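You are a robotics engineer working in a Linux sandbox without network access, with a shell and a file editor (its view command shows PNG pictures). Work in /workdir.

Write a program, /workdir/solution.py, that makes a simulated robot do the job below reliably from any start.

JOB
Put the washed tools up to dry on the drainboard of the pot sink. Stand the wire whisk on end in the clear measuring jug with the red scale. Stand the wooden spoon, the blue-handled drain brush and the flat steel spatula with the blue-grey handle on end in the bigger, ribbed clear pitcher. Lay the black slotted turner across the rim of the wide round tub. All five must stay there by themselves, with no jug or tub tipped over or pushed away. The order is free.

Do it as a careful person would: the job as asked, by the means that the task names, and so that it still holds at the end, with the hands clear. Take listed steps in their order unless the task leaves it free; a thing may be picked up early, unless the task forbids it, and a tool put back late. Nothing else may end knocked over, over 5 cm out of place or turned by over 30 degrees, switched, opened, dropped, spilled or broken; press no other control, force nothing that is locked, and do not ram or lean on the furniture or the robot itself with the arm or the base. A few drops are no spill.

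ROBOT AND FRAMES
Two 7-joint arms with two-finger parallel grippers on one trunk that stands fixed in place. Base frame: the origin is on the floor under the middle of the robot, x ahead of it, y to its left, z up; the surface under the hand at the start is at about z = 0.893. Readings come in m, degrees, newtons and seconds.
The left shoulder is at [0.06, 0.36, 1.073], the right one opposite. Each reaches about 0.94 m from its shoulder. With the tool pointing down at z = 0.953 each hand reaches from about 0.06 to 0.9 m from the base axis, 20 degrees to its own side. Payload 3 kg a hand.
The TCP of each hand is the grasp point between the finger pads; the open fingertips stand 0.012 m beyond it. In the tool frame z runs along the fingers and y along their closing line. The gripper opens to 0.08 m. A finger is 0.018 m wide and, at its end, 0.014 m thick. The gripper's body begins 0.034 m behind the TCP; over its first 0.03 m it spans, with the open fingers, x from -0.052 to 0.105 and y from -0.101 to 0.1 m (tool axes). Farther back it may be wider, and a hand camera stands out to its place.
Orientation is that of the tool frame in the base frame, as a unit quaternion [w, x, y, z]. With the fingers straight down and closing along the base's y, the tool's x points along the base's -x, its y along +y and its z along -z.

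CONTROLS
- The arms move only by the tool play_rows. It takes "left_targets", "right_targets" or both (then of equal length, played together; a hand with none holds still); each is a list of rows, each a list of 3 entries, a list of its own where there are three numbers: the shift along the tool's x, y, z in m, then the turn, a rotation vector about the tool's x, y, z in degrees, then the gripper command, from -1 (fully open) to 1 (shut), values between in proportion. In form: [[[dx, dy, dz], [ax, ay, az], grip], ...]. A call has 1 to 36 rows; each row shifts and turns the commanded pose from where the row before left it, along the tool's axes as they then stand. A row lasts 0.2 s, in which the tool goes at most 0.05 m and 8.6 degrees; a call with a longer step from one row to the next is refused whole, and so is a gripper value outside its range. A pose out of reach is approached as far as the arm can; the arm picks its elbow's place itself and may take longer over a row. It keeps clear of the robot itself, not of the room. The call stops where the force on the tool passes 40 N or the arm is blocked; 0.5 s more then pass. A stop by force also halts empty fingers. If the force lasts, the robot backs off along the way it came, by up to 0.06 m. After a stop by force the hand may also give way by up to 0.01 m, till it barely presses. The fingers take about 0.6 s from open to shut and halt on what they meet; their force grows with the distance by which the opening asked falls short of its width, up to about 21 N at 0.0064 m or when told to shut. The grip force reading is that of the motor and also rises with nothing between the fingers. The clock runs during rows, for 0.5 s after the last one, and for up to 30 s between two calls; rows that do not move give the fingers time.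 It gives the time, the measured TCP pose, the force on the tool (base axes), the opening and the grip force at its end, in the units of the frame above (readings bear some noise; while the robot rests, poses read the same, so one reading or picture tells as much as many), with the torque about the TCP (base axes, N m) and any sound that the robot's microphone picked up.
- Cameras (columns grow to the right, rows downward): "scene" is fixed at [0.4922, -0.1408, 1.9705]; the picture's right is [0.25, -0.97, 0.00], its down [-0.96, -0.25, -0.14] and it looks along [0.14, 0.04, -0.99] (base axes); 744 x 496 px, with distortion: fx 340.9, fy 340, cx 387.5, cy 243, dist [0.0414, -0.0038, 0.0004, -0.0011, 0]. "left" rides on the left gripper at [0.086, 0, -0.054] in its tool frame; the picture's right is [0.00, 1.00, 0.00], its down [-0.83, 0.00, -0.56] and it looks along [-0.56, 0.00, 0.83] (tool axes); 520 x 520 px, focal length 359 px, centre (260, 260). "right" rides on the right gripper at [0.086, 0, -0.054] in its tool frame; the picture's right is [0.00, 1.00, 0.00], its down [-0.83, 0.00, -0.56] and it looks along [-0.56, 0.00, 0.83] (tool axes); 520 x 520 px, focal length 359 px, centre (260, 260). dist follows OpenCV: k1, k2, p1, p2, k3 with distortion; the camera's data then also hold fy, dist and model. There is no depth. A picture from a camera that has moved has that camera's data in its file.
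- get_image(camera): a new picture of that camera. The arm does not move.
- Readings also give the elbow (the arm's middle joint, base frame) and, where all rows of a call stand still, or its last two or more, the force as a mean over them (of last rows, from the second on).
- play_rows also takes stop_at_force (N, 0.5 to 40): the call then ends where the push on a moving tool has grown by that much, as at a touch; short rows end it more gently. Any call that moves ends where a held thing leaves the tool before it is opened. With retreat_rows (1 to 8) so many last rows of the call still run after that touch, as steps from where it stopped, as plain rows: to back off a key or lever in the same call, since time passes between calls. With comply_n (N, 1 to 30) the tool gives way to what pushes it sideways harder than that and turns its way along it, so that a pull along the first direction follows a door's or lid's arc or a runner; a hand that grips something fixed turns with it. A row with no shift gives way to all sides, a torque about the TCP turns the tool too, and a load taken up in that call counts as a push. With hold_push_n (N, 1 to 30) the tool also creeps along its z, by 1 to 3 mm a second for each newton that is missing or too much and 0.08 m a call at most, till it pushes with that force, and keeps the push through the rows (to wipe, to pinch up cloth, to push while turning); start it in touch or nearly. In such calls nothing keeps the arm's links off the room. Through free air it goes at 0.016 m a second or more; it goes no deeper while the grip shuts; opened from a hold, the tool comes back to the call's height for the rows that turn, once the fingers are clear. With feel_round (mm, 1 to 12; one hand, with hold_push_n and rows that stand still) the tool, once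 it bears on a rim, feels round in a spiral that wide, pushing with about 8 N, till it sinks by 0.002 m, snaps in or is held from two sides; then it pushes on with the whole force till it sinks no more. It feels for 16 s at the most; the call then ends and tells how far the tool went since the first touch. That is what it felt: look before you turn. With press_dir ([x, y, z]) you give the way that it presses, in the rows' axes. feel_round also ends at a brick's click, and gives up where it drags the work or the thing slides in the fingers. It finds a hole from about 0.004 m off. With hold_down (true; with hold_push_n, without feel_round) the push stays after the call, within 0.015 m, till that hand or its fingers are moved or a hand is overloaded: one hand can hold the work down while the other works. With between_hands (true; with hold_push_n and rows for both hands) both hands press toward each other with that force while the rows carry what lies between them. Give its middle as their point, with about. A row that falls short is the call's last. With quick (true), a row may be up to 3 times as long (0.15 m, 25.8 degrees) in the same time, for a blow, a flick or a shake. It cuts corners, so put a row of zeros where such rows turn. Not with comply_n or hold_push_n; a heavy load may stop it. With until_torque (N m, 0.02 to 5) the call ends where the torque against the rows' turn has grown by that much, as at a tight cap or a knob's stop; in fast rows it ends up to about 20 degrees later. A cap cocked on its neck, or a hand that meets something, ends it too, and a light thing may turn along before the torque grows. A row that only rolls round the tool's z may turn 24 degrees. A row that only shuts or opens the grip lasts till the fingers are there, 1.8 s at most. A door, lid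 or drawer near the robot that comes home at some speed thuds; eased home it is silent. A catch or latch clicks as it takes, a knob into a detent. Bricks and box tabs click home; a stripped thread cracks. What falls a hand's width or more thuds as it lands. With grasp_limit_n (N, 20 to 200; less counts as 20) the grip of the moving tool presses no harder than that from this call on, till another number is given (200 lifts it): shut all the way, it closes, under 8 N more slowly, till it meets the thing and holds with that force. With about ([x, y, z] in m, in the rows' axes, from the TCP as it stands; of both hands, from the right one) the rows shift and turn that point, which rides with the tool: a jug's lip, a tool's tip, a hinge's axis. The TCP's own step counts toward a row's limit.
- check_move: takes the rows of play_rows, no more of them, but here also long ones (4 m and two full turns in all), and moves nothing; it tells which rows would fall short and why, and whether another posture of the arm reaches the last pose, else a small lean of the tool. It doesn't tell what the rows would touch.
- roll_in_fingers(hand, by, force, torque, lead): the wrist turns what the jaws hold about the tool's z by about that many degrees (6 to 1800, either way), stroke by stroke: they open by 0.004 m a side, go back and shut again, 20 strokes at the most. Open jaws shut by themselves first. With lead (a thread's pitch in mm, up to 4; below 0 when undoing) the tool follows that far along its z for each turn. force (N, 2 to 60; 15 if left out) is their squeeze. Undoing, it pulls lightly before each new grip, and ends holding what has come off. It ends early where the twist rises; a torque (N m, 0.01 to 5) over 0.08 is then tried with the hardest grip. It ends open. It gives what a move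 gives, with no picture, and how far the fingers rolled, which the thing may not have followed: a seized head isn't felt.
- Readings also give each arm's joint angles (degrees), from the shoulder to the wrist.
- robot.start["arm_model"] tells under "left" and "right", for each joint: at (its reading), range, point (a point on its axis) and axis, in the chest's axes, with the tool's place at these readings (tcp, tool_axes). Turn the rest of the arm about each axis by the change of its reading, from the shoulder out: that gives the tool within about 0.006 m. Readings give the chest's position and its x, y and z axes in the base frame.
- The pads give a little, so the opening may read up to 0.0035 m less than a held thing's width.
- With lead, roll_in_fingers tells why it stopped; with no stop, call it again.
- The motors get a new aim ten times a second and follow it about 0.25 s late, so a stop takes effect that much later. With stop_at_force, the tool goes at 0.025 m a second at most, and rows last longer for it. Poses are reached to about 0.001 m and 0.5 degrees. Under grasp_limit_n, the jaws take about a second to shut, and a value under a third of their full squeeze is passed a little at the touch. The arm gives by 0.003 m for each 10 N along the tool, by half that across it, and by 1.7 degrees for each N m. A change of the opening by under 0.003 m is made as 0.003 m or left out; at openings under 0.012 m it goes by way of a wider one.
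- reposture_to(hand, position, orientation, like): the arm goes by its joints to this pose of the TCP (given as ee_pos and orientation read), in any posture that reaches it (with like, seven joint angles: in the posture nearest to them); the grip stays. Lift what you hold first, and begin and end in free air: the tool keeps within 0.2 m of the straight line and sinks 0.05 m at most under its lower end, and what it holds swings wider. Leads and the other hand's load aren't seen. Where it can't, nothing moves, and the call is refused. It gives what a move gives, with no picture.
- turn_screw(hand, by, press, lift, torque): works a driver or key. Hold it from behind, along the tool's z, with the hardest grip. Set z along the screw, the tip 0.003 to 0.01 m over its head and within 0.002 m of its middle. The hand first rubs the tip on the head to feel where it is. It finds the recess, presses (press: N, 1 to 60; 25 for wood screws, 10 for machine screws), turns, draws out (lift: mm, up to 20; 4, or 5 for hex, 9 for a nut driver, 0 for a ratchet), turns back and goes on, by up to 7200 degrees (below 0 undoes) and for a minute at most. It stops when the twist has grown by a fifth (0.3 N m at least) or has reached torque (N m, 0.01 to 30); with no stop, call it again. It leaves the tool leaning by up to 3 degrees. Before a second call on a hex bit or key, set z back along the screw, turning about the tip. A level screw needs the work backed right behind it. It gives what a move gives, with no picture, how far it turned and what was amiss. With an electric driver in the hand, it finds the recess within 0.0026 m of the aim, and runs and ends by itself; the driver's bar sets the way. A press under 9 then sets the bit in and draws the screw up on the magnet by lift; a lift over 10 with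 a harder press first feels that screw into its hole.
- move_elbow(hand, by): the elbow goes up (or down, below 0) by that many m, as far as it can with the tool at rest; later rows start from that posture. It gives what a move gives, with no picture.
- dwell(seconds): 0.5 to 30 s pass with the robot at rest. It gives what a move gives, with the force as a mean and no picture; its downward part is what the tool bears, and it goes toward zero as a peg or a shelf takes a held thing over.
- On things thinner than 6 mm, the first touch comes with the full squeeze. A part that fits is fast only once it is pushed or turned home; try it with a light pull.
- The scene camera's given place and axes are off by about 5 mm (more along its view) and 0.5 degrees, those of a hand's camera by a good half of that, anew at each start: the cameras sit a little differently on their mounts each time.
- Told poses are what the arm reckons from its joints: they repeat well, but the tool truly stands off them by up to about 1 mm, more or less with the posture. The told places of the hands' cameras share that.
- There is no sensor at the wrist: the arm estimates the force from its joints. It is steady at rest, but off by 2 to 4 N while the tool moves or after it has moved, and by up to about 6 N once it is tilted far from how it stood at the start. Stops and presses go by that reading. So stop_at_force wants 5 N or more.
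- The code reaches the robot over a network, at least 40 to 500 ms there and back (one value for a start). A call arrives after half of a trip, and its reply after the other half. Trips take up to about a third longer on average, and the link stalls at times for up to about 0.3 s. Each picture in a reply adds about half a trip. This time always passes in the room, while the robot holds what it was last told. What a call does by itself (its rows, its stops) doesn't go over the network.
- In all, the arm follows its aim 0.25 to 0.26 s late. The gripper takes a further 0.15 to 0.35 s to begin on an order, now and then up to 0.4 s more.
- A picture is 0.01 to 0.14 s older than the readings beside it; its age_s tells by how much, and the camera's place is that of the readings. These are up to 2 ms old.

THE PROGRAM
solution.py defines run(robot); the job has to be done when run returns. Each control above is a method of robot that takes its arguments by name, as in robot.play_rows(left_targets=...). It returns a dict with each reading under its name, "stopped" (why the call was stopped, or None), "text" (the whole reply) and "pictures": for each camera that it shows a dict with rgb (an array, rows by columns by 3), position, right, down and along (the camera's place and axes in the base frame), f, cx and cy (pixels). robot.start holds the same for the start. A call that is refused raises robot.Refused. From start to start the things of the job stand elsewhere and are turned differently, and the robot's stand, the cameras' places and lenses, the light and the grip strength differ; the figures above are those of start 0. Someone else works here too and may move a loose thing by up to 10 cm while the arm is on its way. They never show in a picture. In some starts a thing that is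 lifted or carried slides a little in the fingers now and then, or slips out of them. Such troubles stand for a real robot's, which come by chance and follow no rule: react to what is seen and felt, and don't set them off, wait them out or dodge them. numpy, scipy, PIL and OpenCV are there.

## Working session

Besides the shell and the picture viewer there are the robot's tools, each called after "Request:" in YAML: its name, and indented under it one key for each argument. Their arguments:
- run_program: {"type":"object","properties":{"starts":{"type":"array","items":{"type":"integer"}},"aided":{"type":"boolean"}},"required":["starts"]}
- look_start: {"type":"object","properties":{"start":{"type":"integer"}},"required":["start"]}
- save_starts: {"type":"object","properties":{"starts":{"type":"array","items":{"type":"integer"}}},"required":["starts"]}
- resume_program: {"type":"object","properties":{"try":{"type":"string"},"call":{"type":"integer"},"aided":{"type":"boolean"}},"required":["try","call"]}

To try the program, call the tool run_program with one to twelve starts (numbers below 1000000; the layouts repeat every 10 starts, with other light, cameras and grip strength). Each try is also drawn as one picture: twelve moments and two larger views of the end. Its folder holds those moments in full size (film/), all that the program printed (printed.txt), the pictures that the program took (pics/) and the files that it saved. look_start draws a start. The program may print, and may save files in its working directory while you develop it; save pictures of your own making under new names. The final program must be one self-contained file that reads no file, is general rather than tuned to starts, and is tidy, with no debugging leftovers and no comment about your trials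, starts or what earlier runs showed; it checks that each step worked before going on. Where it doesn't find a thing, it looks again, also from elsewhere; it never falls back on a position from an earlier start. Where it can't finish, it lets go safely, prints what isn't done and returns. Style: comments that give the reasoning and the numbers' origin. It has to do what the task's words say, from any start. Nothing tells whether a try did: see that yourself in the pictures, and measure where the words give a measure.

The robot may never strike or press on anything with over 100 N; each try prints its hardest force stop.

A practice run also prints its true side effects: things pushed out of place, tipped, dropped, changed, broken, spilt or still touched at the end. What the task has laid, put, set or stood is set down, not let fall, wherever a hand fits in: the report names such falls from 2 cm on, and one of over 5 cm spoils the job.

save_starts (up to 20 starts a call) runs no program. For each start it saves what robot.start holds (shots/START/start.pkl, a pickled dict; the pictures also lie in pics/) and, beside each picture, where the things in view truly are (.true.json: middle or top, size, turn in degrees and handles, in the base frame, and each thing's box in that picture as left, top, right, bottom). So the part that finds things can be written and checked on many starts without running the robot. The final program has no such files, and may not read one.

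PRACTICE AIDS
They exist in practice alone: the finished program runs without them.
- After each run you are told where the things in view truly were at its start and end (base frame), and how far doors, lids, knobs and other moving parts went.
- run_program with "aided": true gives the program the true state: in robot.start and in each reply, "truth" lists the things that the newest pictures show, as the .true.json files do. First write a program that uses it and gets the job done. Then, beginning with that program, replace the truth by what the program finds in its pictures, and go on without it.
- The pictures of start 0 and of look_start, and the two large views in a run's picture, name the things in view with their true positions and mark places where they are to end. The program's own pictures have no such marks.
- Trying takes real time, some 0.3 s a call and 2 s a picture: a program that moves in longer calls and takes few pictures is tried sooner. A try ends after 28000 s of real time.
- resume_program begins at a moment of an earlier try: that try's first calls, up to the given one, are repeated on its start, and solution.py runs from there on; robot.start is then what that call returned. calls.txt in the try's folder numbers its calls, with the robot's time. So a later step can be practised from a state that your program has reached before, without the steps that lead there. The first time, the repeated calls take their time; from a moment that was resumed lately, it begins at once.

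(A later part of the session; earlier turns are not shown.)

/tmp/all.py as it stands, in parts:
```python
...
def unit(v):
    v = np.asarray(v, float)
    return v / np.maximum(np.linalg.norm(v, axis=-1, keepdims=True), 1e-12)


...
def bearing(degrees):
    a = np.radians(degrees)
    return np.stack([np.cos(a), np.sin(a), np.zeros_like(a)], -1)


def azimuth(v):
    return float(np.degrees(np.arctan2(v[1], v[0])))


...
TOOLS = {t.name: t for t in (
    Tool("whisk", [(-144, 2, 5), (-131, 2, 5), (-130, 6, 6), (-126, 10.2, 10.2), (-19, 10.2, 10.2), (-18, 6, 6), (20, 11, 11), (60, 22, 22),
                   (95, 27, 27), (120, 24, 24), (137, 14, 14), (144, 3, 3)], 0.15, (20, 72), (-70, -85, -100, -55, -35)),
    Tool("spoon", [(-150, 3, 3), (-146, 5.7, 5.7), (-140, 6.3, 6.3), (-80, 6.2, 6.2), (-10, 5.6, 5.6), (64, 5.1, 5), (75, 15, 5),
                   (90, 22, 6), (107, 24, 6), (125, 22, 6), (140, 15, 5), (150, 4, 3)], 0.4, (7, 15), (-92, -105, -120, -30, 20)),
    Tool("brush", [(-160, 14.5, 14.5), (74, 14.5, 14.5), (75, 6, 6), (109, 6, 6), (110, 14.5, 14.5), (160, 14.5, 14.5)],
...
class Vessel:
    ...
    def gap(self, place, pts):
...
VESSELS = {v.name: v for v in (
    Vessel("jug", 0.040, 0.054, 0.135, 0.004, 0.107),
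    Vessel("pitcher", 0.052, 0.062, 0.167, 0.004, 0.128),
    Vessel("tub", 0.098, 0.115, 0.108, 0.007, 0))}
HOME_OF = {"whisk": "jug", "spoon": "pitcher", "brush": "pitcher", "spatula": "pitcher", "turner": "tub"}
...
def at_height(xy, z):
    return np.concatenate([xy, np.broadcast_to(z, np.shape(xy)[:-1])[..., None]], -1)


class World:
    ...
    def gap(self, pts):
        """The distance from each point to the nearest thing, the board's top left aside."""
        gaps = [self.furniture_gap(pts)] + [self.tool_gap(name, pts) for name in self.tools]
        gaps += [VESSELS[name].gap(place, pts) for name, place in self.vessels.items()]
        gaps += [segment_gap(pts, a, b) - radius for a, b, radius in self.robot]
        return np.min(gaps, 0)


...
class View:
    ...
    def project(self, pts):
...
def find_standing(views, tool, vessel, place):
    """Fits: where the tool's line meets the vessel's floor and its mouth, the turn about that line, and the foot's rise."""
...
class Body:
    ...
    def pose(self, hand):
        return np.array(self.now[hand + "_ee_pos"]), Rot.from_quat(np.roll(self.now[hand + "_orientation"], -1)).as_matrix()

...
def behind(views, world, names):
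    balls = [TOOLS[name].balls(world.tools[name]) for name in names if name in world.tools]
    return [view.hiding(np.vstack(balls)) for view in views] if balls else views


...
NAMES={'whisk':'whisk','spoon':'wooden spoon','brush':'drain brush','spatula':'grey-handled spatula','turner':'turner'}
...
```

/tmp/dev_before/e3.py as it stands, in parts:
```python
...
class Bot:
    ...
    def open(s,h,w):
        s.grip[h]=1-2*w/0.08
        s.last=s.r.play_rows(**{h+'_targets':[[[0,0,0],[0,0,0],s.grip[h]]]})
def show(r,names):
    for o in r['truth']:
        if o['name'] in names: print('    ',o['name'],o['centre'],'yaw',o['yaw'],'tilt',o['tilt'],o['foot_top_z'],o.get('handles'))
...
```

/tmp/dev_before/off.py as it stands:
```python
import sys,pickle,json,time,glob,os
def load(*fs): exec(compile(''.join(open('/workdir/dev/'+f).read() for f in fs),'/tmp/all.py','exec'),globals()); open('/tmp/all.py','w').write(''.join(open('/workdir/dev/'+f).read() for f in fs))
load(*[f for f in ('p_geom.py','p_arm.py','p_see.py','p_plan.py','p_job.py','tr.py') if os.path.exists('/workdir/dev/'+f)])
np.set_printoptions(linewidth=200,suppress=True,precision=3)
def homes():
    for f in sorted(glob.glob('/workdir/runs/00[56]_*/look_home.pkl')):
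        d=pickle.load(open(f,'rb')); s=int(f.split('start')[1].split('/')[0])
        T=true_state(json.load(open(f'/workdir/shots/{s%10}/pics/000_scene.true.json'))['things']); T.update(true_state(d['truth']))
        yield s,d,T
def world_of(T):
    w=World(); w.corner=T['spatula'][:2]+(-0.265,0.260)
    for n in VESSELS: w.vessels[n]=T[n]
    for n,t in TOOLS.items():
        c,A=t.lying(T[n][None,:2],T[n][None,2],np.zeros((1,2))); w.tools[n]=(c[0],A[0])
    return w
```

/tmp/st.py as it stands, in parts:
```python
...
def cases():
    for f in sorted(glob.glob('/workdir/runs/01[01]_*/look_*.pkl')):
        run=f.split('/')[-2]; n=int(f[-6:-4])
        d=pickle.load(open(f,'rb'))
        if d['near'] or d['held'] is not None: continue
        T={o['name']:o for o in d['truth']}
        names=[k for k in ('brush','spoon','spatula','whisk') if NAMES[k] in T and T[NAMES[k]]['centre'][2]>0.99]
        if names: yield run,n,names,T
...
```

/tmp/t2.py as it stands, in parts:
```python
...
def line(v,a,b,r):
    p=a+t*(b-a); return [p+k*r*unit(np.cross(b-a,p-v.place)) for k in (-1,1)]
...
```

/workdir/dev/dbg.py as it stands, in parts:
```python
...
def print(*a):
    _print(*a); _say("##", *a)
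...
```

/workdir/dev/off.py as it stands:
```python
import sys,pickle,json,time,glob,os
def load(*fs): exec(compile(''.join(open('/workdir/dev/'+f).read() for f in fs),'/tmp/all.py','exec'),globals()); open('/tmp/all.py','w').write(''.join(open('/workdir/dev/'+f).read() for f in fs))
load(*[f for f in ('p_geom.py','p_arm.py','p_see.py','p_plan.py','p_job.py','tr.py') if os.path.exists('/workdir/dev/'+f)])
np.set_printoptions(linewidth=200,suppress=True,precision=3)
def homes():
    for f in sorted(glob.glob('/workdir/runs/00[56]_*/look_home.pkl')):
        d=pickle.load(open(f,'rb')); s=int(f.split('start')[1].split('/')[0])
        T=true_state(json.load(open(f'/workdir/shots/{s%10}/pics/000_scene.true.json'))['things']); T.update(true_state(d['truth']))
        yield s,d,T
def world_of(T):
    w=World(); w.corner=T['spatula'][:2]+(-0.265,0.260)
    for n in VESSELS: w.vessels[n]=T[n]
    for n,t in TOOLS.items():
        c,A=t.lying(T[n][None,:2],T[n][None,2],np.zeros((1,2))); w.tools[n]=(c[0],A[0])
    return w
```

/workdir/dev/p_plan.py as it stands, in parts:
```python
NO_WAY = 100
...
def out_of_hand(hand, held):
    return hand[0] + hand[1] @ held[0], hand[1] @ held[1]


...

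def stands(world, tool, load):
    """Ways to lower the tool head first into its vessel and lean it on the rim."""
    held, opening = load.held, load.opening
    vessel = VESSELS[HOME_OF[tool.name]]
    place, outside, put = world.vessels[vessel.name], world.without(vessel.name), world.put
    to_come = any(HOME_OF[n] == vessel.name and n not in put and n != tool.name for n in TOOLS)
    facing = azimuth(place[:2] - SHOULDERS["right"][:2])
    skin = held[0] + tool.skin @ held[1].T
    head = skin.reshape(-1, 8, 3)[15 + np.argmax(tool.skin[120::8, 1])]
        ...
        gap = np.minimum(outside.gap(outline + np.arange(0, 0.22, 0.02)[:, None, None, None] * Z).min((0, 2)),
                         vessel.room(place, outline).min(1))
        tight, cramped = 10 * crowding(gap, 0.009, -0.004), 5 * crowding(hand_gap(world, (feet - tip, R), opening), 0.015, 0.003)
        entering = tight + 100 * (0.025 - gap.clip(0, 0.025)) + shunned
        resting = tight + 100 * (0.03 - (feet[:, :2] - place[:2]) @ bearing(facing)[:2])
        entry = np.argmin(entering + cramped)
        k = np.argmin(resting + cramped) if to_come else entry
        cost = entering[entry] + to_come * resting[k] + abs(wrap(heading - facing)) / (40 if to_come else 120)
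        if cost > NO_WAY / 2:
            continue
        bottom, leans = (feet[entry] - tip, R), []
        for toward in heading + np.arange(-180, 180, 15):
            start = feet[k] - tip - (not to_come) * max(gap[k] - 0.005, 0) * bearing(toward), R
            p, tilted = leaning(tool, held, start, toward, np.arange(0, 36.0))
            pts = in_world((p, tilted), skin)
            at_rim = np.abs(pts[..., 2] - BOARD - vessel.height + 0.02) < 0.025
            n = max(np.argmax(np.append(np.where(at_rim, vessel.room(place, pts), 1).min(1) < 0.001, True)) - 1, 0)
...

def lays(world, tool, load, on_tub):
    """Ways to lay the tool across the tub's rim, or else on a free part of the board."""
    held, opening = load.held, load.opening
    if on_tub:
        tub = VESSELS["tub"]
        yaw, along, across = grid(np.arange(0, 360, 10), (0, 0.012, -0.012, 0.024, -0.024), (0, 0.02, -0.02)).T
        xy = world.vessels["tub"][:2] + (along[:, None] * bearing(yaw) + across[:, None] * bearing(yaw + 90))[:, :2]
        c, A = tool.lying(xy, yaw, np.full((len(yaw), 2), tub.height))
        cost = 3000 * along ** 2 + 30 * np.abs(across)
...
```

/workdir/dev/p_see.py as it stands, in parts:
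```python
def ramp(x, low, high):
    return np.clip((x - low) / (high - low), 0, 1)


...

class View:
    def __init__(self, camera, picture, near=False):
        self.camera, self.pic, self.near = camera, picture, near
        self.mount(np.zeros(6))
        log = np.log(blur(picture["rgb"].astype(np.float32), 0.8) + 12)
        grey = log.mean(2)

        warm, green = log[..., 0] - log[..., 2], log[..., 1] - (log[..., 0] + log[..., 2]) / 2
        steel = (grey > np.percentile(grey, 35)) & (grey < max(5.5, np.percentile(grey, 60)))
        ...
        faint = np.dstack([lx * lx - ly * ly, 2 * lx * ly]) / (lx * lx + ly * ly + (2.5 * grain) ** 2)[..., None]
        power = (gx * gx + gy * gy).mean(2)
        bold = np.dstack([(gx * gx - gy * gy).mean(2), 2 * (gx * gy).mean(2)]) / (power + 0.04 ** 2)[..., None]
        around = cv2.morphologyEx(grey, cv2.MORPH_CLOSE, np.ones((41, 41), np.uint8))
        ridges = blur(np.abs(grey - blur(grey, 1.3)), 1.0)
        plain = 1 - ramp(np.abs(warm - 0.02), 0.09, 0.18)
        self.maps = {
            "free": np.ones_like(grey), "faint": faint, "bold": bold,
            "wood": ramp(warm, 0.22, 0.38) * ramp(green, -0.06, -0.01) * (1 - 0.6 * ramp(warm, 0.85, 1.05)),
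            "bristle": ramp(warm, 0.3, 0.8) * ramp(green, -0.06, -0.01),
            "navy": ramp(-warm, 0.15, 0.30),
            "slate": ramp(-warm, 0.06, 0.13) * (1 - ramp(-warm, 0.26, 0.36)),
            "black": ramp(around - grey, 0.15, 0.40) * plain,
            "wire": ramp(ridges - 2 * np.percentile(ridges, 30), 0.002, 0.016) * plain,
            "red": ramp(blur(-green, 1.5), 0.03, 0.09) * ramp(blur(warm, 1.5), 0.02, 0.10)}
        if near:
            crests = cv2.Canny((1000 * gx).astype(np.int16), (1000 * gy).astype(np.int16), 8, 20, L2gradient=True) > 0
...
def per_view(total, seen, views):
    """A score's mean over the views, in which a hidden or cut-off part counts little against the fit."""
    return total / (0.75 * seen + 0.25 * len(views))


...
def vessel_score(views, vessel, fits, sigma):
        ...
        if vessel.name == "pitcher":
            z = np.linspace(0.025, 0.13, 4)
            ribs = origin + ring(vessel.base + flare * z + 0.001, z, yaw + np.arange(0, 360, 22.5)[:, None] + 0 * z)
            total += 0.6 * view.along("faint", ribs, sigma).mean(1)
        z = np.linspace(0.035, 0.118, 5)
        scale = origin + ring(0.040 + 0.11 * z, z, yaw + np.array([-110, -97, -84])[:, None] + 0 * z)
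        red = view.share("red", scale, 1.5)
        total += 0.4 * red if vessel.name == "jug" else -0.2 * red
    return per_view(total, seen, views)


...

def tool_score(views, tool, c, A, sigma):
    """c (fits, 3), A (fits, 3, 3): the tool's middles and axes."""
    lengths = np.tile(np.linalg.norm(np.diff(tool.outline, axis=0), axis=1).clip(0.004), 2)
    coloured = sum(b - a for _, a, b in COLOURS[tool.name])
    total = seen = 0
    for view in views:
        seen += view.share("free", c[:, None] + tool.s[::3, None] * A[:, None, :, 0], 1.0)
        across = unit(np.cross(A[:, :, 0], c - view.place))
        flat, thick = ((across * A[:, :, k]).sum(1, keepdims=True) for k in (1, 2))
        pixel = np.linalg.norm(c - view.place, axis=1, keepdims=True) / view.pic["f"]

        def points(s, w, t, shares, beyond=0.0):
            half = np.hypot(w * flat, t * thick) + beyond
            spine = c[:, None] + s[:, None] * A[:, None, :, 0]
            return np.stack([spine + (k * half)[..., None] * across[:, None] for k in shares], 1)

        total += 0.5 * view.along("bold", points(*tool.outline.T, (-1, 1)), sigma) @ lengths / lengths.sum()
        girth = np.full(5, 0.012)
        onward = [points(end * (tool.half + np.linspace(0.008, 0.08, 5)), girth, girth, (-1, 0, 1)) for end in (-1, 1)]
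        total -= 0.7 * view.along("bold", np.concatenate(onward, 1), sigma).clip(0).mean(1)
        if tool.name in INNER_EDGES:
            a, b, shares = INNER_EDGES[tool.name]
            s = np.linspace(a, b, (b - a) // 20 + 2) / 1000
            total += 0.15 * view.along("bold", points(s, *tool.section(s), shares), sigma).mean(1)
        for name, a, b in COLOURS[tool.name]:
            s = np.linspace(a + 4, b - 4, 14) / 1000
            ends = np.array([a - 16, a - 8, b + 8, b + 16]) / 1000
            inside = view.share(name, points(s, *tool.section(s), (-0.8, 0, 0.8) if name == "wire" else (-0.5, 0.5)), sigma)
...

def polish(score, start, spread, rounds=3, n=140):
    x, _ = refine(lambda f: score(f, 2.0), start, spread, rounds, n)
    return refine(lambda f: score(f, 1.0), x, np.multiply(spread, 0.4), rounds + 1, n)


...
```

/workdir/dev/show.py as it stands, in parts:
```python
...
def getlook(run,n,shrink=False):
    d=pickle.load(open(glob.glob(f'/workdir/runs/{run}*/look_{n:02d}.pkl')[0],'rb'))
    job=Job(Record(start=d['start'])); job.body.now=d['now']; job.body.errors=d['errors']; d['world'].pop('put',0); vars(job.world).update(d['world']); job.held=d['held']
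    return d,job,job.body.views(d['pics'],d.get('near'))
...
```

```bash
cd /workdir; cat > /tmp/st2.py <<'EOF'
import sys
exec(open('/tmp/st.py').read().split("if __name__")[0])
def truth_line(o):
    c=np.array(o['centre']); return c, unit(c-o['handles'][0]) if o.get('handles') else None
for run,n,names,T in list(cases())[:4]:
    for k in names: print(run,n,T[NAMES[k]])
print(len(list(cases())))
EOF
python3 /tmp/st2.py
```

```text
010_start44 9 {'name': 'drain brush', 'centre': [0.911, 0.005, 1.058], 'size': [0.03, 0.32, 0.03], 'yaw': 98.0, 'tilt': 83, 'foot_top_z': [0.897, 1.218]}
010_start44 13 {'name': 'drain brush', 'centre': [0.911, 0.005, 1.058], 'size': [0.03, 0.32, 0.03], 'yaw': 98.0, 'tilt': 83, 'foot_top_z': [0.897, 1.218]}
010_start44 13 {'name': 'wooden spoon', 'centre': [0.912, -0.037, 1.043], 'size': [0.299, 0.048, 0.016], 'yaw': 162.0, 'tilt': 87, 'foot_top_z': [0.892, 1.194], 'handles': [[0.927, -0.04, 1.101]]}
010_start44 17 {'name': 'drain brush', 'centre': [0.911, 0.005, 1.058], 'size': [0.03, 0.32, 0.03], 'yaw': 97.0, 'tilt': 83, 'foot_top_z': [0.897, 1.218]}
010_start44 17 {'name': 'wooden spoon', 'centre': [0.913, -0.033, 1.043], 'size': [0.299, 0.048, 0.016], 'yaw': 169.0, 'tilt': 80, 'foot_top_z': [0.892, 1.193], 'handles': [[0.928, -0.035, 1.1]]}
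010_start44 17 {'name': 'grey-handled spatula', 'centre': [0.895, 0.033, 1.049], 'size': [0.012, 0.048, 0.355], 'yaw': 61.0, 'tilt': 32, 'foot_top_z': [0.895, 1.202], 'handles': [[0.926, 0.09, 1.153]]}
010_start44 21 {'name': 'drain brush', 'centre': [0.911, 0.005, 1.058], 'size': [0.03, 0.32, 0.03], 'yaw': 97.0, 'tilt': 83, 'foot_top_z': [0.897, 1.218]}
010_start44 21 {'name': 'wooden spoon', 'centre': [0.913, -0.033, 1.043], 'size': [0.299, 0.048, 0.016], 'yaw': 169.0, 'tilt': 80, 'foot_top_z': [0.892, 1.193], 'handles': [[0.928, -0.035, 1.1]]}
010_start44 21 {'name': 'grey-handled spatula', 'centre': [0.895, 0.033, 1.049], 'size': [0.012, 0.048, 0.355], 'yaw': 61.0, 'tilt': 32, 'foot_top_z': [0.895, 1.202], 'handles': [[0.926, 0.09, 1.153]]}
010_start44 21 {'name': 'whisk', 'centre': [0.776, -0.169, 1.026], 'size': [0.289, 0.056, 0.053], 'yaw': 145.0, 'tilt': 67, 'foot_top_z': [0.88, 1.171], 'handles': [[0.816, -0.189, 1.094]]}
53
```

```bash
cd /workdir; cat > /tmp/st2.py <<'EOF'
import sys
exec(open('/tmp/st.py').read().split("if __name__")[0])
def truth_line(k,o):
    c=np.array(o['centre'])
    if k=='brush':
        t=np.radians(o.get('tilt',90)); return c,-(bearing(o['yaw']-90.)*np.cos(t)+Z*np.sin(t))
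    return c, unit(c-o['handles'][0])
def err(k,pose,o):
    c,d=truth_line(k,o); h=TOOLS[k].half*0.9
    return [int(1000*np.linalg.norm(pose[0]+s*pose[1][:,0]-c-s*d)) for s in (h,0,-h)]
def evaluate(fit, only=None):
    E={k:[] for k in TOOLS}; t0=time.time()
    for run,n,names,T in cases():
        if only and not set(names)&set(only): continue
        d,job,V=getlook(run,n); w=job.world; line=[]
        for k in names:
            if only and k not in only: continue
            if HOME_OF[k] not in w.vessels: continue
            f=fit(V,w,k,names,T); e=err(k,f.pose,T[NAMES[k]]); E[k].append(e+[f.score])
            if e[1]>(13 if k=='whisk' else 8): line.append(f"{k} {e} {f.score:.2f}")
        if line: print(run,n,*line)
    for k,e in E.items():
        if e: e=np.array(e); print(k,len(e),'median',np.median(e,0),'p90',np.percentile(e,90,axis=0),'min score',e[:,3].min().round(2),'bad',(e[:,1]>(13 if k=='whisk' else 8)).sum())
    print(time.time()-t0)
def current(V,w,k,names,T):
    v=VESSELS[HOME_OF[k]]
    order=['brush','spoon','spatula','turner','whisk']
    f=find_standing(behind(V,w,order[:order.index(k)]),TOOLS[k],v,w.vessels[v.name]); w.tools[k]=f.pose
    return f
if 'st2' in sys.argv[0]: evaluate(current)
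EOF
python3 /tmp/st2.py
```

```text
010_start45 19 spatula [25, 12, 7] 0.55
010_start45 24 spoon [23, 11, 11] 0.31 spatula [28, 12, 8] 0.48
011_start48 23 spoon [24, 12, 14] 0.40
011_start50 21 spoon [67, 23, 39] 0.31 spatula [36, 11, 27] 0.60
011_start51 19 spatula [23, 10, 5] 0.64
011_start51 23 spoon [14, 9, 9] 0.42 spatula [24, 11, 2] 0.62
011_start51 28 spoon [16, 9, 7] 0.39 spatula [21, 10, 3] 0.62
011_start52 26 spoon [53, 17, 77] 0.25
011_start53 13 spoon [71, 30, 42] 0.35
011_start53 24 spoon [70, 31, 43] 0.35
011_start53 32 spoon [66, 26, 45] 0.34
011_start53 36 spoon [58, 26, 38] 0.32 spatula [41, 9, 36] 0.40
011_start53 37 spoon [60, 27, 35] 0.29
011_start53 38 spoon [65, 26, 44] 0.33 whisk [10, 15, 19] 0.24
011_start59 15 spoon [61, 28, 39] 0.35
011_start59 21 spatula [24, 11, 3] 0.54
011_start59 28 spatula [28, 13, 1] 0.51 whisk [13, 14, 15] 0.29
whisk 14 median [16.     8.     7.     0.335] p90 [21.4   13.7   14.7    0.409] min score 0.23 bad 2
spoon 42 median [12.     5.     7.     0.369] p90 [64.6   26.    41.7    0.509] min score 0.25 bad 13
brush 49 median [4.    2.    3.    0.456] p90 [9.    3.    6.2   0.549] min score 0.28 bad 0
spatula 28 median [18.     5.5    3.5    0.548] p90 [36.3  11.3  29.1   0.67] min score 0.37 bad 9
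72.06549787521362
```

```bash
cd /workdir; cat > /tmp/st3.py <<'EOF'
import sys
exec(open('/tmp/st2.py').read().split("if 'st2'")[0])
rows=[]
for run,n in (('011_start53',13),('011_start59',15),('011_start50',21),('011_start52',26)):
    d,job,V=getlook(run,n); T={o['name']:o for o in d['truth']}; w=job.world
    c,a=truth_line('spoon',T['wooden spoon']); tiles=[]
    for v in V:
        u=v.project(at_height(w.vessels['pitcher'][:2],1.03)[None])[0].astype(int)
        rgb=v.pic['rgb'][...,::-1].copy(); wood=cv2.cvtColor((v.maps['wood']*255).astype(np.uint8),cv2.COLOR_GRAY2BGR)
        for im in (rgb,wood):
            t=cv2.resize(cv2.getRectSubPix(im,(140,140),(float(u[0]),float(u[1]))),None,fx=2,fy=2,interpolation=cv2.INTER_CUBIC)
            if im is wood:
                for s in np.linspace(-.15,.15,9):
                    q=(v.project((c+s*a)[None])[0]-u+70)*2; cv2.circle(t,(int(q[0]),int(q[1])),2,(0,0,255),-1)
            tiles.append(t)
    rows.append(np.hstack(tiles))
cv2.imwrite('/tmp/m.png',np.vstack(rows))
EOF
python3 /tmp/st3.py
```

```text
(no output)
```

View /tmp/m.png

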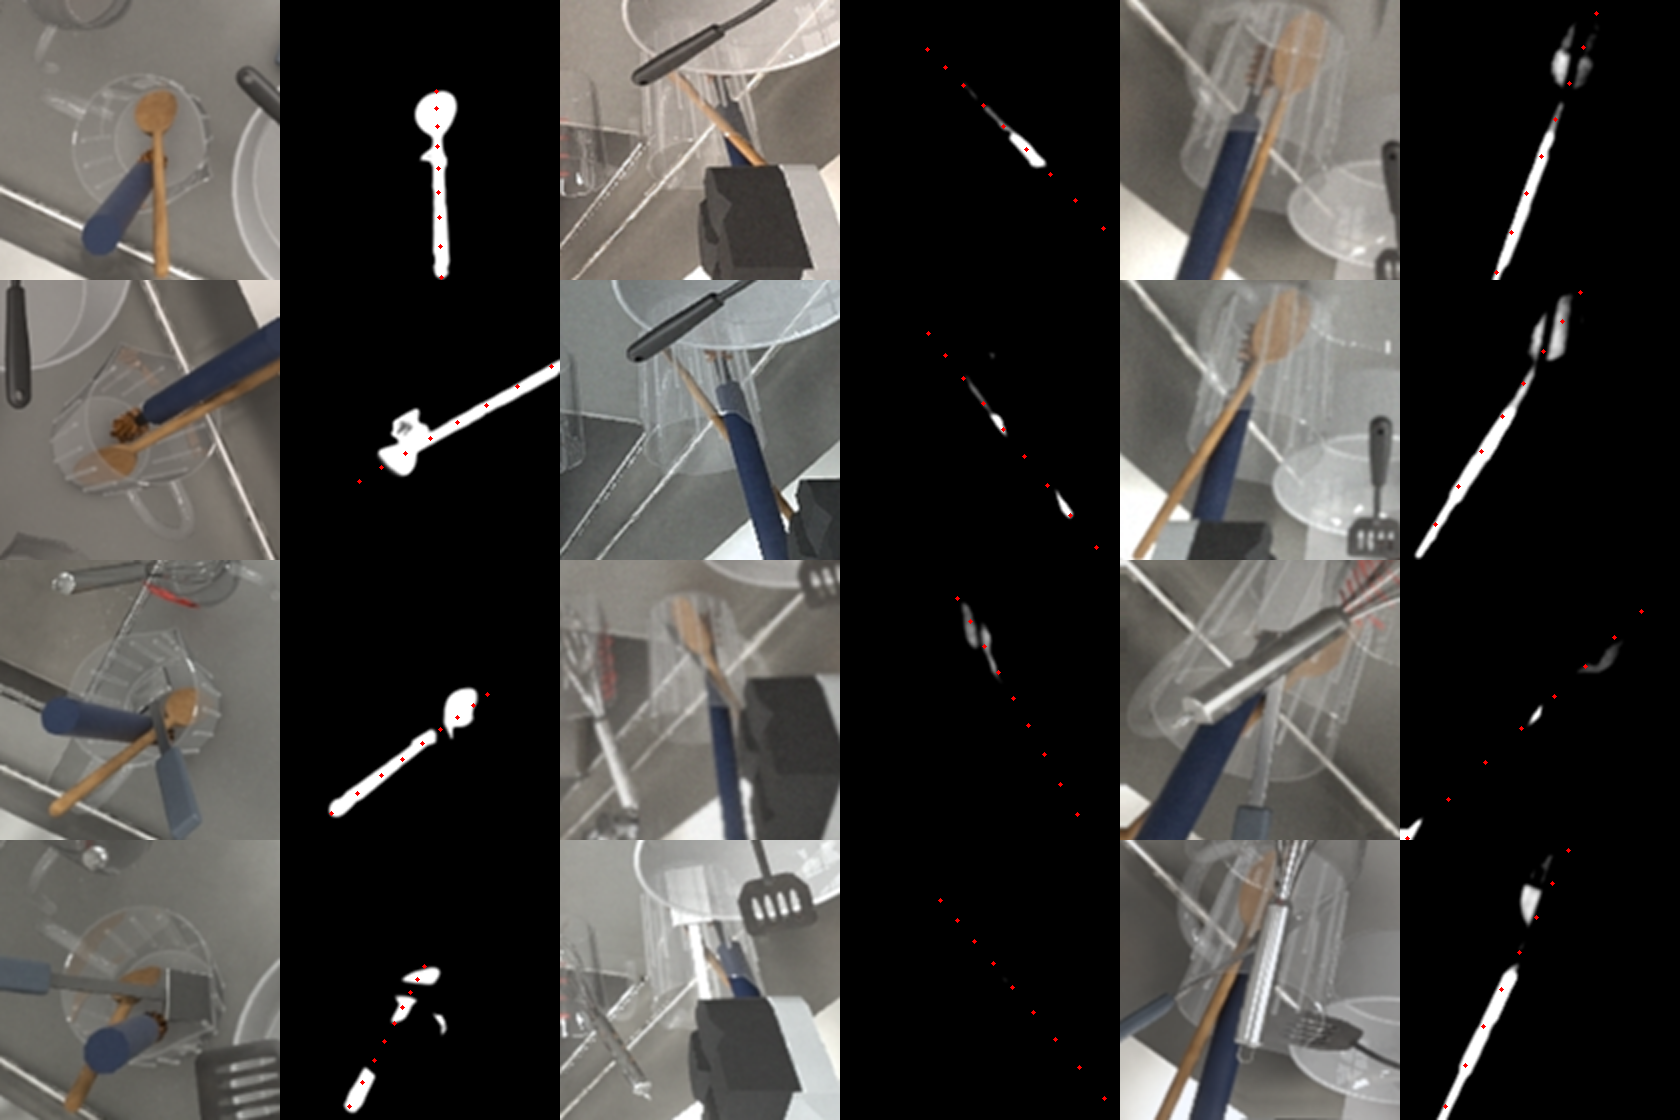

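```bash
cd /workdir; cat > /tmp/st4.py <<'EOF'
import sys
exec(open('/tmp/st2.py').read().split("if 'st2'")[0])
import inspect
src=open('/workdir/dev/p_see.py').read()
ts=src[src.index('def tool_score'):src.index('def polish')]
variant=sys.argv[1]
if 'o' in variant: ts=ts.replace('total -= 0.7 *','total -= 0.0 *')
if 'f' in variant:
    ts=ts.replace('        across = unit(np.cross','        before = total; total = 0\n        fore = np.linalg.norm(np.cross(A[:, :, 0], unit(c - view.place)), axis=1)\n        across = unit(np.cross')
    ts=ts.replace('    return per_view','        total = before + total * fore / 0.7\n    return per_view')
if 'n' in variant: ts=ts.replace('return per_view(total, seen, views)','return total / len(views)')
exec(ts)
if 'w' in variant:
    vs=src[src.index('class View'):src.index('def far')].replace('ramp(warm, 0.22, 0.38)','ramp(warm, 0.10, 0.30)'); exec(vs)
def allmask(V,w,k,names,T):
    v=VESSELS[HOME_OF[k]]
    order=['turner','brush','spoon','spatula','whisk']
    f=find_standing(behind(V,w,order[:order.index(k)]),TOOLS[k],v,w.vessels[v.name]); w.tools[k]=f.pose
    return f
def nomask(V,w,k,names,T):
    v=VESSELS[HOME_OF[k]]
    return find_standing(V,TOOLS[k],v,w.vessels[v.name])
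evaluate(allmask if 'm' in variant else nomask if 'x' in variant else current)
EOF
for v in o of; do (python3 /tmp/st4.py $v > /tmp/o_$v.txt &) ; done; sleep 100; for v in ofw ofwx; do (python3 /tmp/st4.py $v > /tmp/o_$v.txt &) ; done; sleep 110; tail -n 5 /tmp/o_*.txt
```

```text
==> /tmp/o_o.txt <==

==> /tmp/o_of.txt <==

==> /tmp/o_ofw.txt <==

==> /tmp/o_ofwx.txt <==
```

```bash
sleep 45; tail -n 22 /tmp/o_*.txt; ps aux | grep st4 | head; nproc; env | grep -i thread
```

```text
==> /tmp/o_o.txt <==
010_start47 17 spoon [31, 14, 20] 0.35 spatula [26, 9, 13] 0.52
011_start48 23 spoon [24, 12, 14] 0.40
011_start48 27 spoon [23, 12, 14] 0.39 spatula [25, 9, 13] 0.52
011_start50 17 spoon [69, 19, 48] 0.36 spatula [44, 14, 39] 0.61
011_start50 21 spoon [76, 25, 47] 0.37 spatula [36, 11, 29] 0.62
011_start51 19 spatula [19, 9, 1] 0.69
011_start51 23 spoon [53, 28, 32] 0.46 spatula [33, 15, 4] 0.54
011_start51 28 spatula [19, 9, 2] 0.70
011_start52 26 whisk [22, 17, 56] 0.24
011_start53 13 spoon [63, 28, 38] 0.42
011_start53 24 spoon [66, 29, 41] 0.40
011_start53 32 spoon [58, 27, 40] 0.41 spatula [47, 11, 42] 0.43
011_start53 36 spoon [56, 24, 38] 0.40 spatula [42, 10, 38] 0.47
011_start53 37 spoon [74, 23, 66] 0.36
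011_start53 38 spoon [60, 25, 41] 0.41 spatula [46, 10, 43] 0.43 whisk [10, 14, 19] 0.27
011_start59 21 spatula [23, 11, 1] 0.59
011_start59 28 spatula [24, 11, 1] 0.56
whisk 14 median [16.5    7.5    6.5    0.356] p90 [21.1   13.7   16.9    0.415] min score 0.24 bad 2
spoon 42 median [11.     5.     8.     0.407] p90 [62.7   25.    40.9    0.524] min score 0.32 bad 13
brush 49 median [3.    2.    3.    0.502] p90 [6.2  3.   5.   0.58] min score 0.38 bad 0
spatula 28 median [20.5    8.5    4.     0.582] p90 [42.6   12.    38.3    0.699] min score 0.43 bad 14
223.15049743652344

==> /tmp/o_of.txt <==
010_start45 24 spatula [22, 12, 8] 0.65
010_start47 17 spoon [31, 13, 19] 0.47
010_start47 21 spoon [31, 13, 20] 0.46
011_start48 23 spoon [24, 12, 12] 0.46
011_start48 27 spoon [21, 11, 11] 0.44
011_start51 19 spatula [18, 9, 1] 0.77
011_start51 23 spatula [18, 9, 3] 0.80
011_start51 28 spatula [19, 9, 2] 0.82
011_start52 13 spoon [22, 9, 5] 0.53
011_start52 16 spoon [21, 9, 5] 0.52
011_start52 26 spoon [45, 20, 24] 0.41
011_start53 32 spoon [58, 23, 71] 0.36
011_start53 36 spoon [55, 29, 42] 0.35
011_start53 37 spoon [28, 15, 15] 0.32 spatula [30, 13, 2] 0.87
011_start53 38 spoon [53, 24, 39] 0.36
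011_start58 37 spoon [10, 9, 9] 0.59
011_start59 28 brush [29, 10, 18] 0.47 whisk [12, 14, 17] 0.36
whisk 14 median [16.    8.    7.    0.39] p90 [20.1   13.    15.8    0.482] min score 0.26 bad 1
spoon 42 median [8.    4.    4.    0.463] p90 [31.    14.8   19.9    0.587] min score 0.32 bad 12
brush 49 median [3.    2.    3.    0.496] p90 [8.2  3.   7.   0.63] min score 0.33 bad 1
spatula 28 median [4.5  2.5  2.5  0.68] p90 [26.     9.9   14.3    0.804] min score 0.34 bad 6
209.67241287231445

==> /tmp/o_ofw.txt <==

==> /tmp/o_ofwx.txt <==
agent     3702  0.0  0.0   4320  2664 ?        S    12:24   0:00 grep st4
2
```

```bash
sleep 60; tail -n 22 /tmp/o_ofw*.txt
```

```text
==> /tmp/o_ofw.txt <==
010_start45 19 spatula [23, 12, 8] 0.65
010_start45 24 spoon [17, 9, 8] 0.50 spatula [23, 12, 7] 0.64
010_start47 17 spoon [31, 13, 18] 0.52
011_start51 23 spatula [18, 9, 3] 0.80
011_start51 28 spatula [19, 9, 2] 0.82
011_start52 13 spoon [21, 9, 4] 0.56
011_start53 32 spoon [58, 24, 72] 0.39
011_start53 36 spoon [55, 30, 43] 0.38
011_start53 38 spoon [54, 26, 40] 0.38
011_start59 28 brush [29, 10, 18] 0.47 whisk [12, 14, 17] 0.36
whisk 14 median [15.5   8.    6.5   0.39] p90 [17.7   12.1   15.5    0.486] min score 0.26 bad 1
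spoon 42 median [5.    2.5   3.    0.518] p90 [21.     9.    16.9    0.659] min score 0.34 bad 6
brush 49 median [3.    2.    3.    0.496] p90 [8.2  3.   7.   0.63] min score 0.33 bad 1
spatula 28 median [4.    2.    3.    0.683] p90 [25.3    9.    14.     0.805] min score 0.34 bad 4
215.88301992416382

==> /tmp/o_ofwx.txt <==
010_start45 24 spoon [16, 9, 8] 0.48
011_start59 21 spoon [13, 9, 16] 0.54
011_start59 28 brush [29, 10, 18] 0.47 spoon [14, 10, 17] 0.54 whisk [12, 14, 17] 0.34
whisk 14 median [15.     7.     5.     0.417] p90 [17.7   12.1   11.8    0.533] min score 0.28 bad 1
spoon 42 median [4.    2.    3.    0.543] p90 [10.8    4.9    8.     0.679] min score 0.4 bad 3
brush 49 median [3.    2.    3.    0.496] p90 [8.2  3.   7.   0.63] min score 0.33 bad 1
spatula 28 median [2.    2.    2.    0.567] p90 [4.3   4.    4.3   0.721] min score 0.38 bad 0
216.5205521583557
```

```bash
cd /workdir; export OMP_NUM_THREADS=1; python3 dev/show.py 011_start58:16 011_start58:22 011_start58:23
```

```text
(no output)
```

View /tmp/m.png

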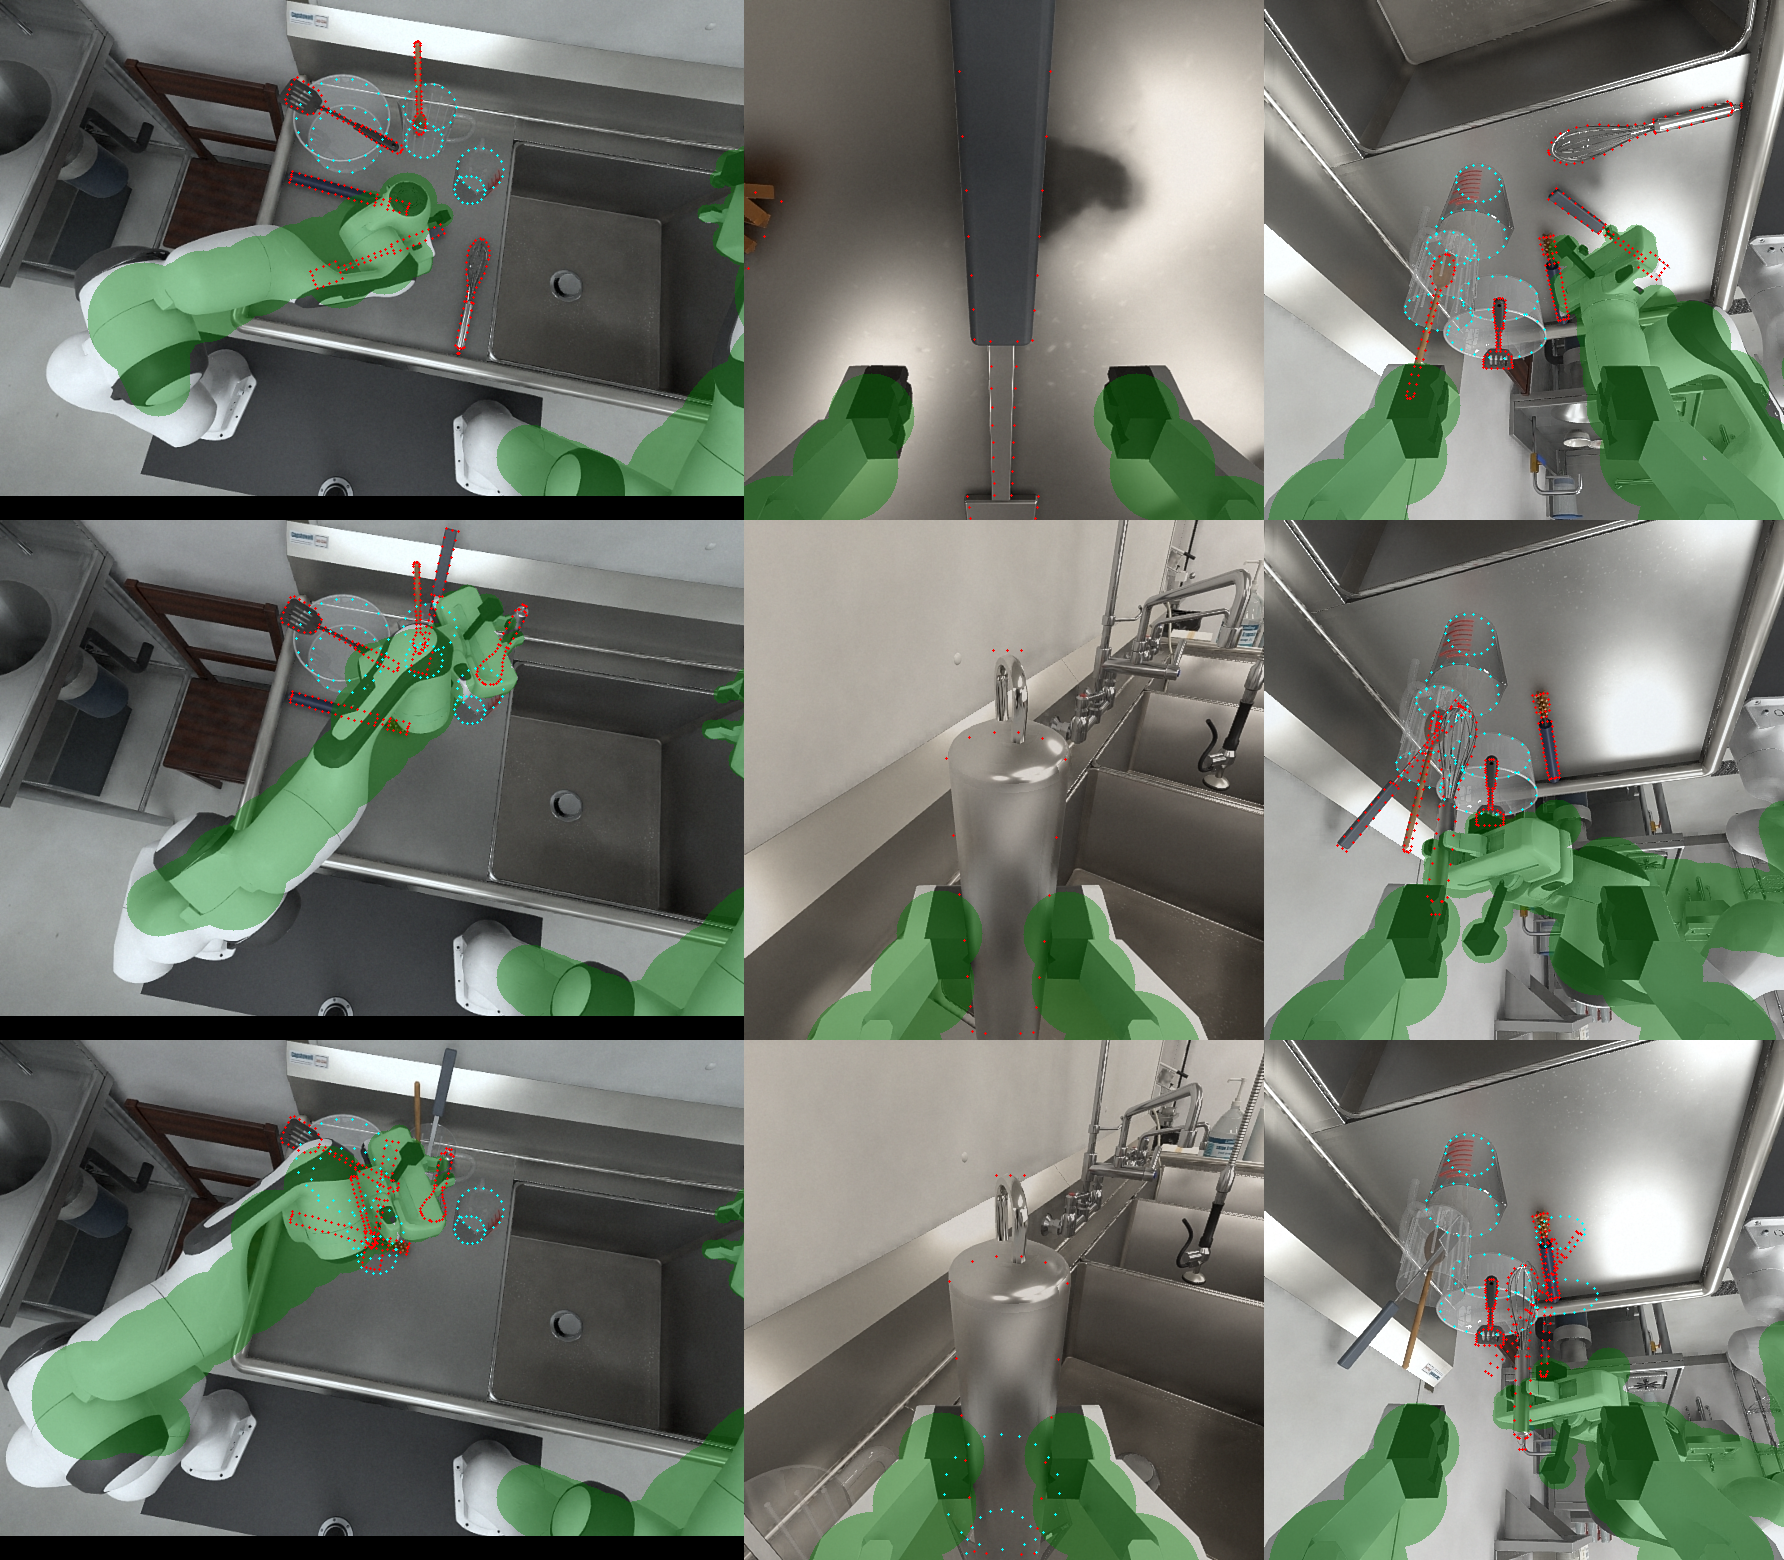

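```bash
cd /workdir; grep -h -B3 "left the tool" runs/*/log.txt | grep -E "Taking|left the tool" | cut -c1-140; echo; for f in runs/0{09,10,11}*/log.txt; do echo $f $(grep -c "Taking" $f) $(grep -c "left the tool" $f) $(grep -E "held.*CHANGED" $f | awk '{gsub(/[\[\]]/," "); if ($4>3||$4<-3||$5>8||$5<-8) printf "(%s,%s) ", $4,$5}'); done
```

```text
## Taking the turner with the left hand.
  stop: stopped in row 5 (left hand): the held thing left the tool; the comman ([0.3823, -0.0596, 0.9435], [0.9, -1.3, -1.5])
  stop: stopped in row 5 (right hand): the held thing left the tool; the comma ([0.634, -0.0092, 0.941], [0.1, 0.9, 0.5])
## Taking the turner with the left hand.
  stop: stopped in row 7 (left hand): the held thing left the tool; the comman ([0.3806, -0.059, 0.9718], [1.5, -1.2, 0.3])
## Taking the turner with the left hand.
  stop: stopped in row 9 (left hand): the held thing left the tool; the comman ([0.3772, -0.0607, 0.9851], [0.3, 2.1, 2.1])
## Taking the brush with the left hand.
  stop: stopped in row 2 (left hand): the held thing left the tool; the comman ([0.5438, -0.0318, 1.2447], [1.5, -0.2, -4.7])

runs/009_start42/log.txt 5 0
runs/009_start43/log.txt 5 0 (4.5,-0.9) (4.3,-1.2)
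runs/010_start44/log.txt 5 0
runs/010_start45/log.txt 5 0 (3.7,0.9) (4.9,-0.1)
runs/010_start46/log.txt 5 0
runs/010_start47/log.txt 5 0
runs/011_start48/log.txt 6 1 (4.8,-2.2) (6.1,0.5)
runs/011_start49/log.txt 5 0
runs/011_start50/log.txt 5 0
runs/011_start51/log.txt 6 0 (8.6,1.7)
runs/011_start52/log.txt 6 1 (4.8,-0.1)
runs/011_start53/log.txt 6 0
runs/011_start58/log.txt 8 3 (20.9,-0.1)
runs/011_start59/log.txt 5 0 (3.3,-4.6) (6.1,-0.7)
```

```bash
cd /workdir; for s in 48 51 52 59; do echo == $s; grep -v "same:" runs/011_start$s/log.txt | awk 'NR>17' | grep -E -B2 "Hitch|moved" | cut -c1-170; done
```

```text
== 48
-- look 2 t=45.8 cpu=31
  stop: stopped in row 5 (left hand): the held thing left the tool; the comman ([0.3823, -0.0596, 0.9435], [0.9, -1.3, -1.5])
## Hitch: it slipped out of the fingers
--
  held 0.47/0.60 x [-0.1 -1.1  1.4  0.8 -0. ] CHANGED c [ 0.758 -0.056  1.24 ] lean 0 to 18 err [2. 1. 1.]
  pitcher 0.33/0.44 True True at [  0.268  -0.258 267.895] err [-504. -200.]
## Hitch: the tool or its place has shifted
--
  pitcher 0.50/0.64 True False at [  0.769  -0.059 270.195] err [-3. -1.]
  brush 0.45/0.62 True True put=True c [ 0.818 -0.04   1.057] lean 10 to -21 err [ 3. 12. -1.]
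## Hitch: the tool or its place has shifted
== 51
  pitcher 0.49/0.59 True False at [  0.764  -0.009 269.582] err [-6.  1.]
  brush 0.35/0.65 True True put=True c [0.792 0.003 1.059] lean 3 to 48 err [-1. -3.  2.]
## Hitch: the tool or its place has shifted
--
-- look 20 t=352.3 cpu=112
  brush 0.54/0.84 True True put=True c [0.803 0.012 1.057] lean 4 to -13 err [ 7. 11. -0.]
## Something has been moved; planning anew.
--
  spoon 0.47/0.76 True True put=True c [ 0.807 -0.019  1.031] lean 27 to 4 err [ 6. -1.  4.]
  spatula 0.33/0.75 True True put=True c [0.812 0.022 1.056] lean 26 to 24 err [ 6. -5. -4.]
## Something has been moved; planning anew.
--
-- look 22 t=378.1 cpu=126
  brush 0.52/0.78 True True put=True c [0.804 0.013 1.058] lean 3 to -51 err [ 8. 12.  1.]
## Something has been moved; planning anew.
  plan whisk left aside=False total 1.8 grasp 0.0 open 0.050 held [-70.   0.   0.] cost 1.6 head 19 tip 0 entry [0. 0.] foot [-15.  -5.] lean 24 to 19 z 1.1120 checks 30/
## Hitch: things do not keep their places
--
-- look 24 t=414.9 cpu=140
  brush 0.59/0.79 True True put=True c [0.805 0.013 1.057] lean 4 to -54 err [ 9. 12. -0.]
## Something has been moved; planning anew.
== 52
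  brush 0.32/0.54 True True put=True c [ 0.915 -0.096  1.055] lean 10 to 27 err [ 2. -3. -3.]
  spoon 0.52/0.65 True True put=True c [ 0.915 -0.131  1.043] lean 15 to -18 err [ 2.  5. -0.]
## Something has been moved; planning anew.
--
-- look 15 t=323.6 cpu=94
  stop: stopped in row 5 (right hand): the held thing left the tool; the comma ([0.634, -0.0092, 0.941], [0.1, 0.9, 0.5])
## Hitch: it slipped out of the fingers
--
-- look 17 t=367.0 cpu=107
  brush 0.41/0.55 True True put=True c [ 0.918 -0.099  1.055] lean 10 to 36 err [ 5. -6. -3.]
## Something has been moved; planning anew.
--
  whisk 0.03/0.43 True True put=False c [ 0.545 -0.291  0.913] lean 94 to 171 err [-12.  -2.  -1.]
  brush 0.38/0.59 True True put=True c [ 0.919 -0.095  1.056] lean 13 to 73 err [ 11. -13.  -2.]
## Something has been moved; planning anew.
== 59
-- look 2 t=43.0 cpu=28
  turner -0.01/0.37 True True put=False c [ 0.402 -0.15   0.938] lean 78 to -161 err [  8. -27.  35.]
## Something has been moved; planning anew.
--
-- look 3 t=59.4 cpu=33
  turner 0.37/0.67 True True put=False c [ 0.389 -0.125  0.903] lean 90 to -174 err [-5. -2.  0.]
## Something has been moved; planning anew.
--
  held 1.04/1.11 x [ 0.  -1.3  0.3  1.2 -0. ] same c [ 0.758 -0.043  1.267] lean 0 to 98 err [ 0. -0. -1.]
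  brush 0.21/0.62 True True put=True c [ 0.808 -0.047  1.055] lean 10 to 30 err [-4.  2. -3.]
## Hitch: the tool or its place has shifted
--
-- look 22 t=414.4 cpu=136
  brush 0.55/0.68 True True put=True c [ 0.801 -0.048  1.056] lean 7 to -1 err [-11.  -0.  -2.]
## Something has been moved; planning anew.
--
  held 0.26/0.40 x [ 0.5 -5.  -1.   0.1  0.1] same c [ 0.627 -0.213  1.198] lean 15 to -72 err [ 3. -7.  2.]
  brush 0.73/0.86 True True put=True c [ 0.787 -0.069  1.059] lean 12 to 35 err [-25. -21.   1.]
## Hitch: the tool or its place has shifted
```

```bash
cd /workdir; export OMP_NUM_THREADS=1; cat > /tmp/r1.py <<'EOF'
exec(open('/workdir/dev/show.py').read())
d,job,V=getlook('011_start53',20); job.body.can_follow=lambda h,p: True
w=job.world; tool=TOOLS['spatula']
print(w.vessels['pitcher'], {n:(c.round(3),A[:,0].round(2)) for n,(c,A) in w.tools.items()})
load=Record(held=job.held,opening=0.055,snags=[])
ends=stands(w,tool,load); print(len(ends))
ends.sort(key=lambda o:o.cost)
for o in ends[:10]:
    m,A=out_of_hand(o.bottom,job.held); print(round(o.cost,1), round(azimuth(o.bottom[1][:,2])), ((m+tool.half*A[:,0])[:2]-w.vessels['pitcher'][:2]).round(3))
src=open('/workdir/dev/p_plan.py').read(); s=src[src.index('def stands'):src.index('def lays')].replace("        if cost > NO_WAY / 2:","        print(round(heading), gap.max().round(4), (feet[np.argmax(gap)][:2]-place[:2]).round(3), cramped[np.argmax(gap)].round(1), round(cost,1))\n        if cost > NO_WAY / 2:")
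exec(s); stands(w,tool,load)
EOF
python3 /tmp/r1.py
```

```text
[  0.821  -0.112 269.791] {'whisk': (array([ 0.436, -0.296,  0.913]), array([0.95, 0.29, 0.07])), 'turner': (array([0.776, 0.104, 1.011]), array([0.35, 0.94, 0.  ])), 'brush': (array([ 0.86 , -0.095,  1.057]), array([-0.09, -0.04, -0.99])), 'spoon': (array([ 0.841, -0.086,  1.024]), array([-0.41, -0.34, -0.85]))}
117
3.5 -72 [-0.012  0.032]
3.8 -72 [-0.012  0.032]
3.8 -72 [-0.012  0.032]
4.0 -57 [-0.02   0.032]
4.0 -72 [-0.012  0.032]
4.1 -57 [-0.02   0.032]
4.1 -57 [-0.02   0.032]
4.3 -72 [-0.012  0.032]
4.3 -72 [-0.012  0.032]
4.5 -57 [-0.02   0.032]
-72 0.0089 [-0.012  0.032] 0.0 2.4
-57 0.0102 [ 0.016 -0.028] 517.8 3.4
-42 0.0074 [ 0.024 -0.024] 515.5 5.6
-27 0.005 [ 0.    -0.024] 0.0 4.4
-12 0.0042 [ 0.004 -0.024] 0.0 5.2
3 0.005 [ 0.008 -0.02 ] 0.0 4.1
18 0.0047 [ 0.012 -0.02 ] 0.0 4.4
33 0.003 [ 0.016 -0.016] 0.0 6.7
48 0.0027 [0.004 0.004] 0.0 7.3
63 0.0032 [ 0.02  -0.012] 0.0 6.8
78 0.003 [ 0.02  -0.008] 0.0 7.1
93 0.0043 [-0.008  0.036] 511.6 5.4
108 0.0089 [-0.012  0.032] 522.4 8.3
```

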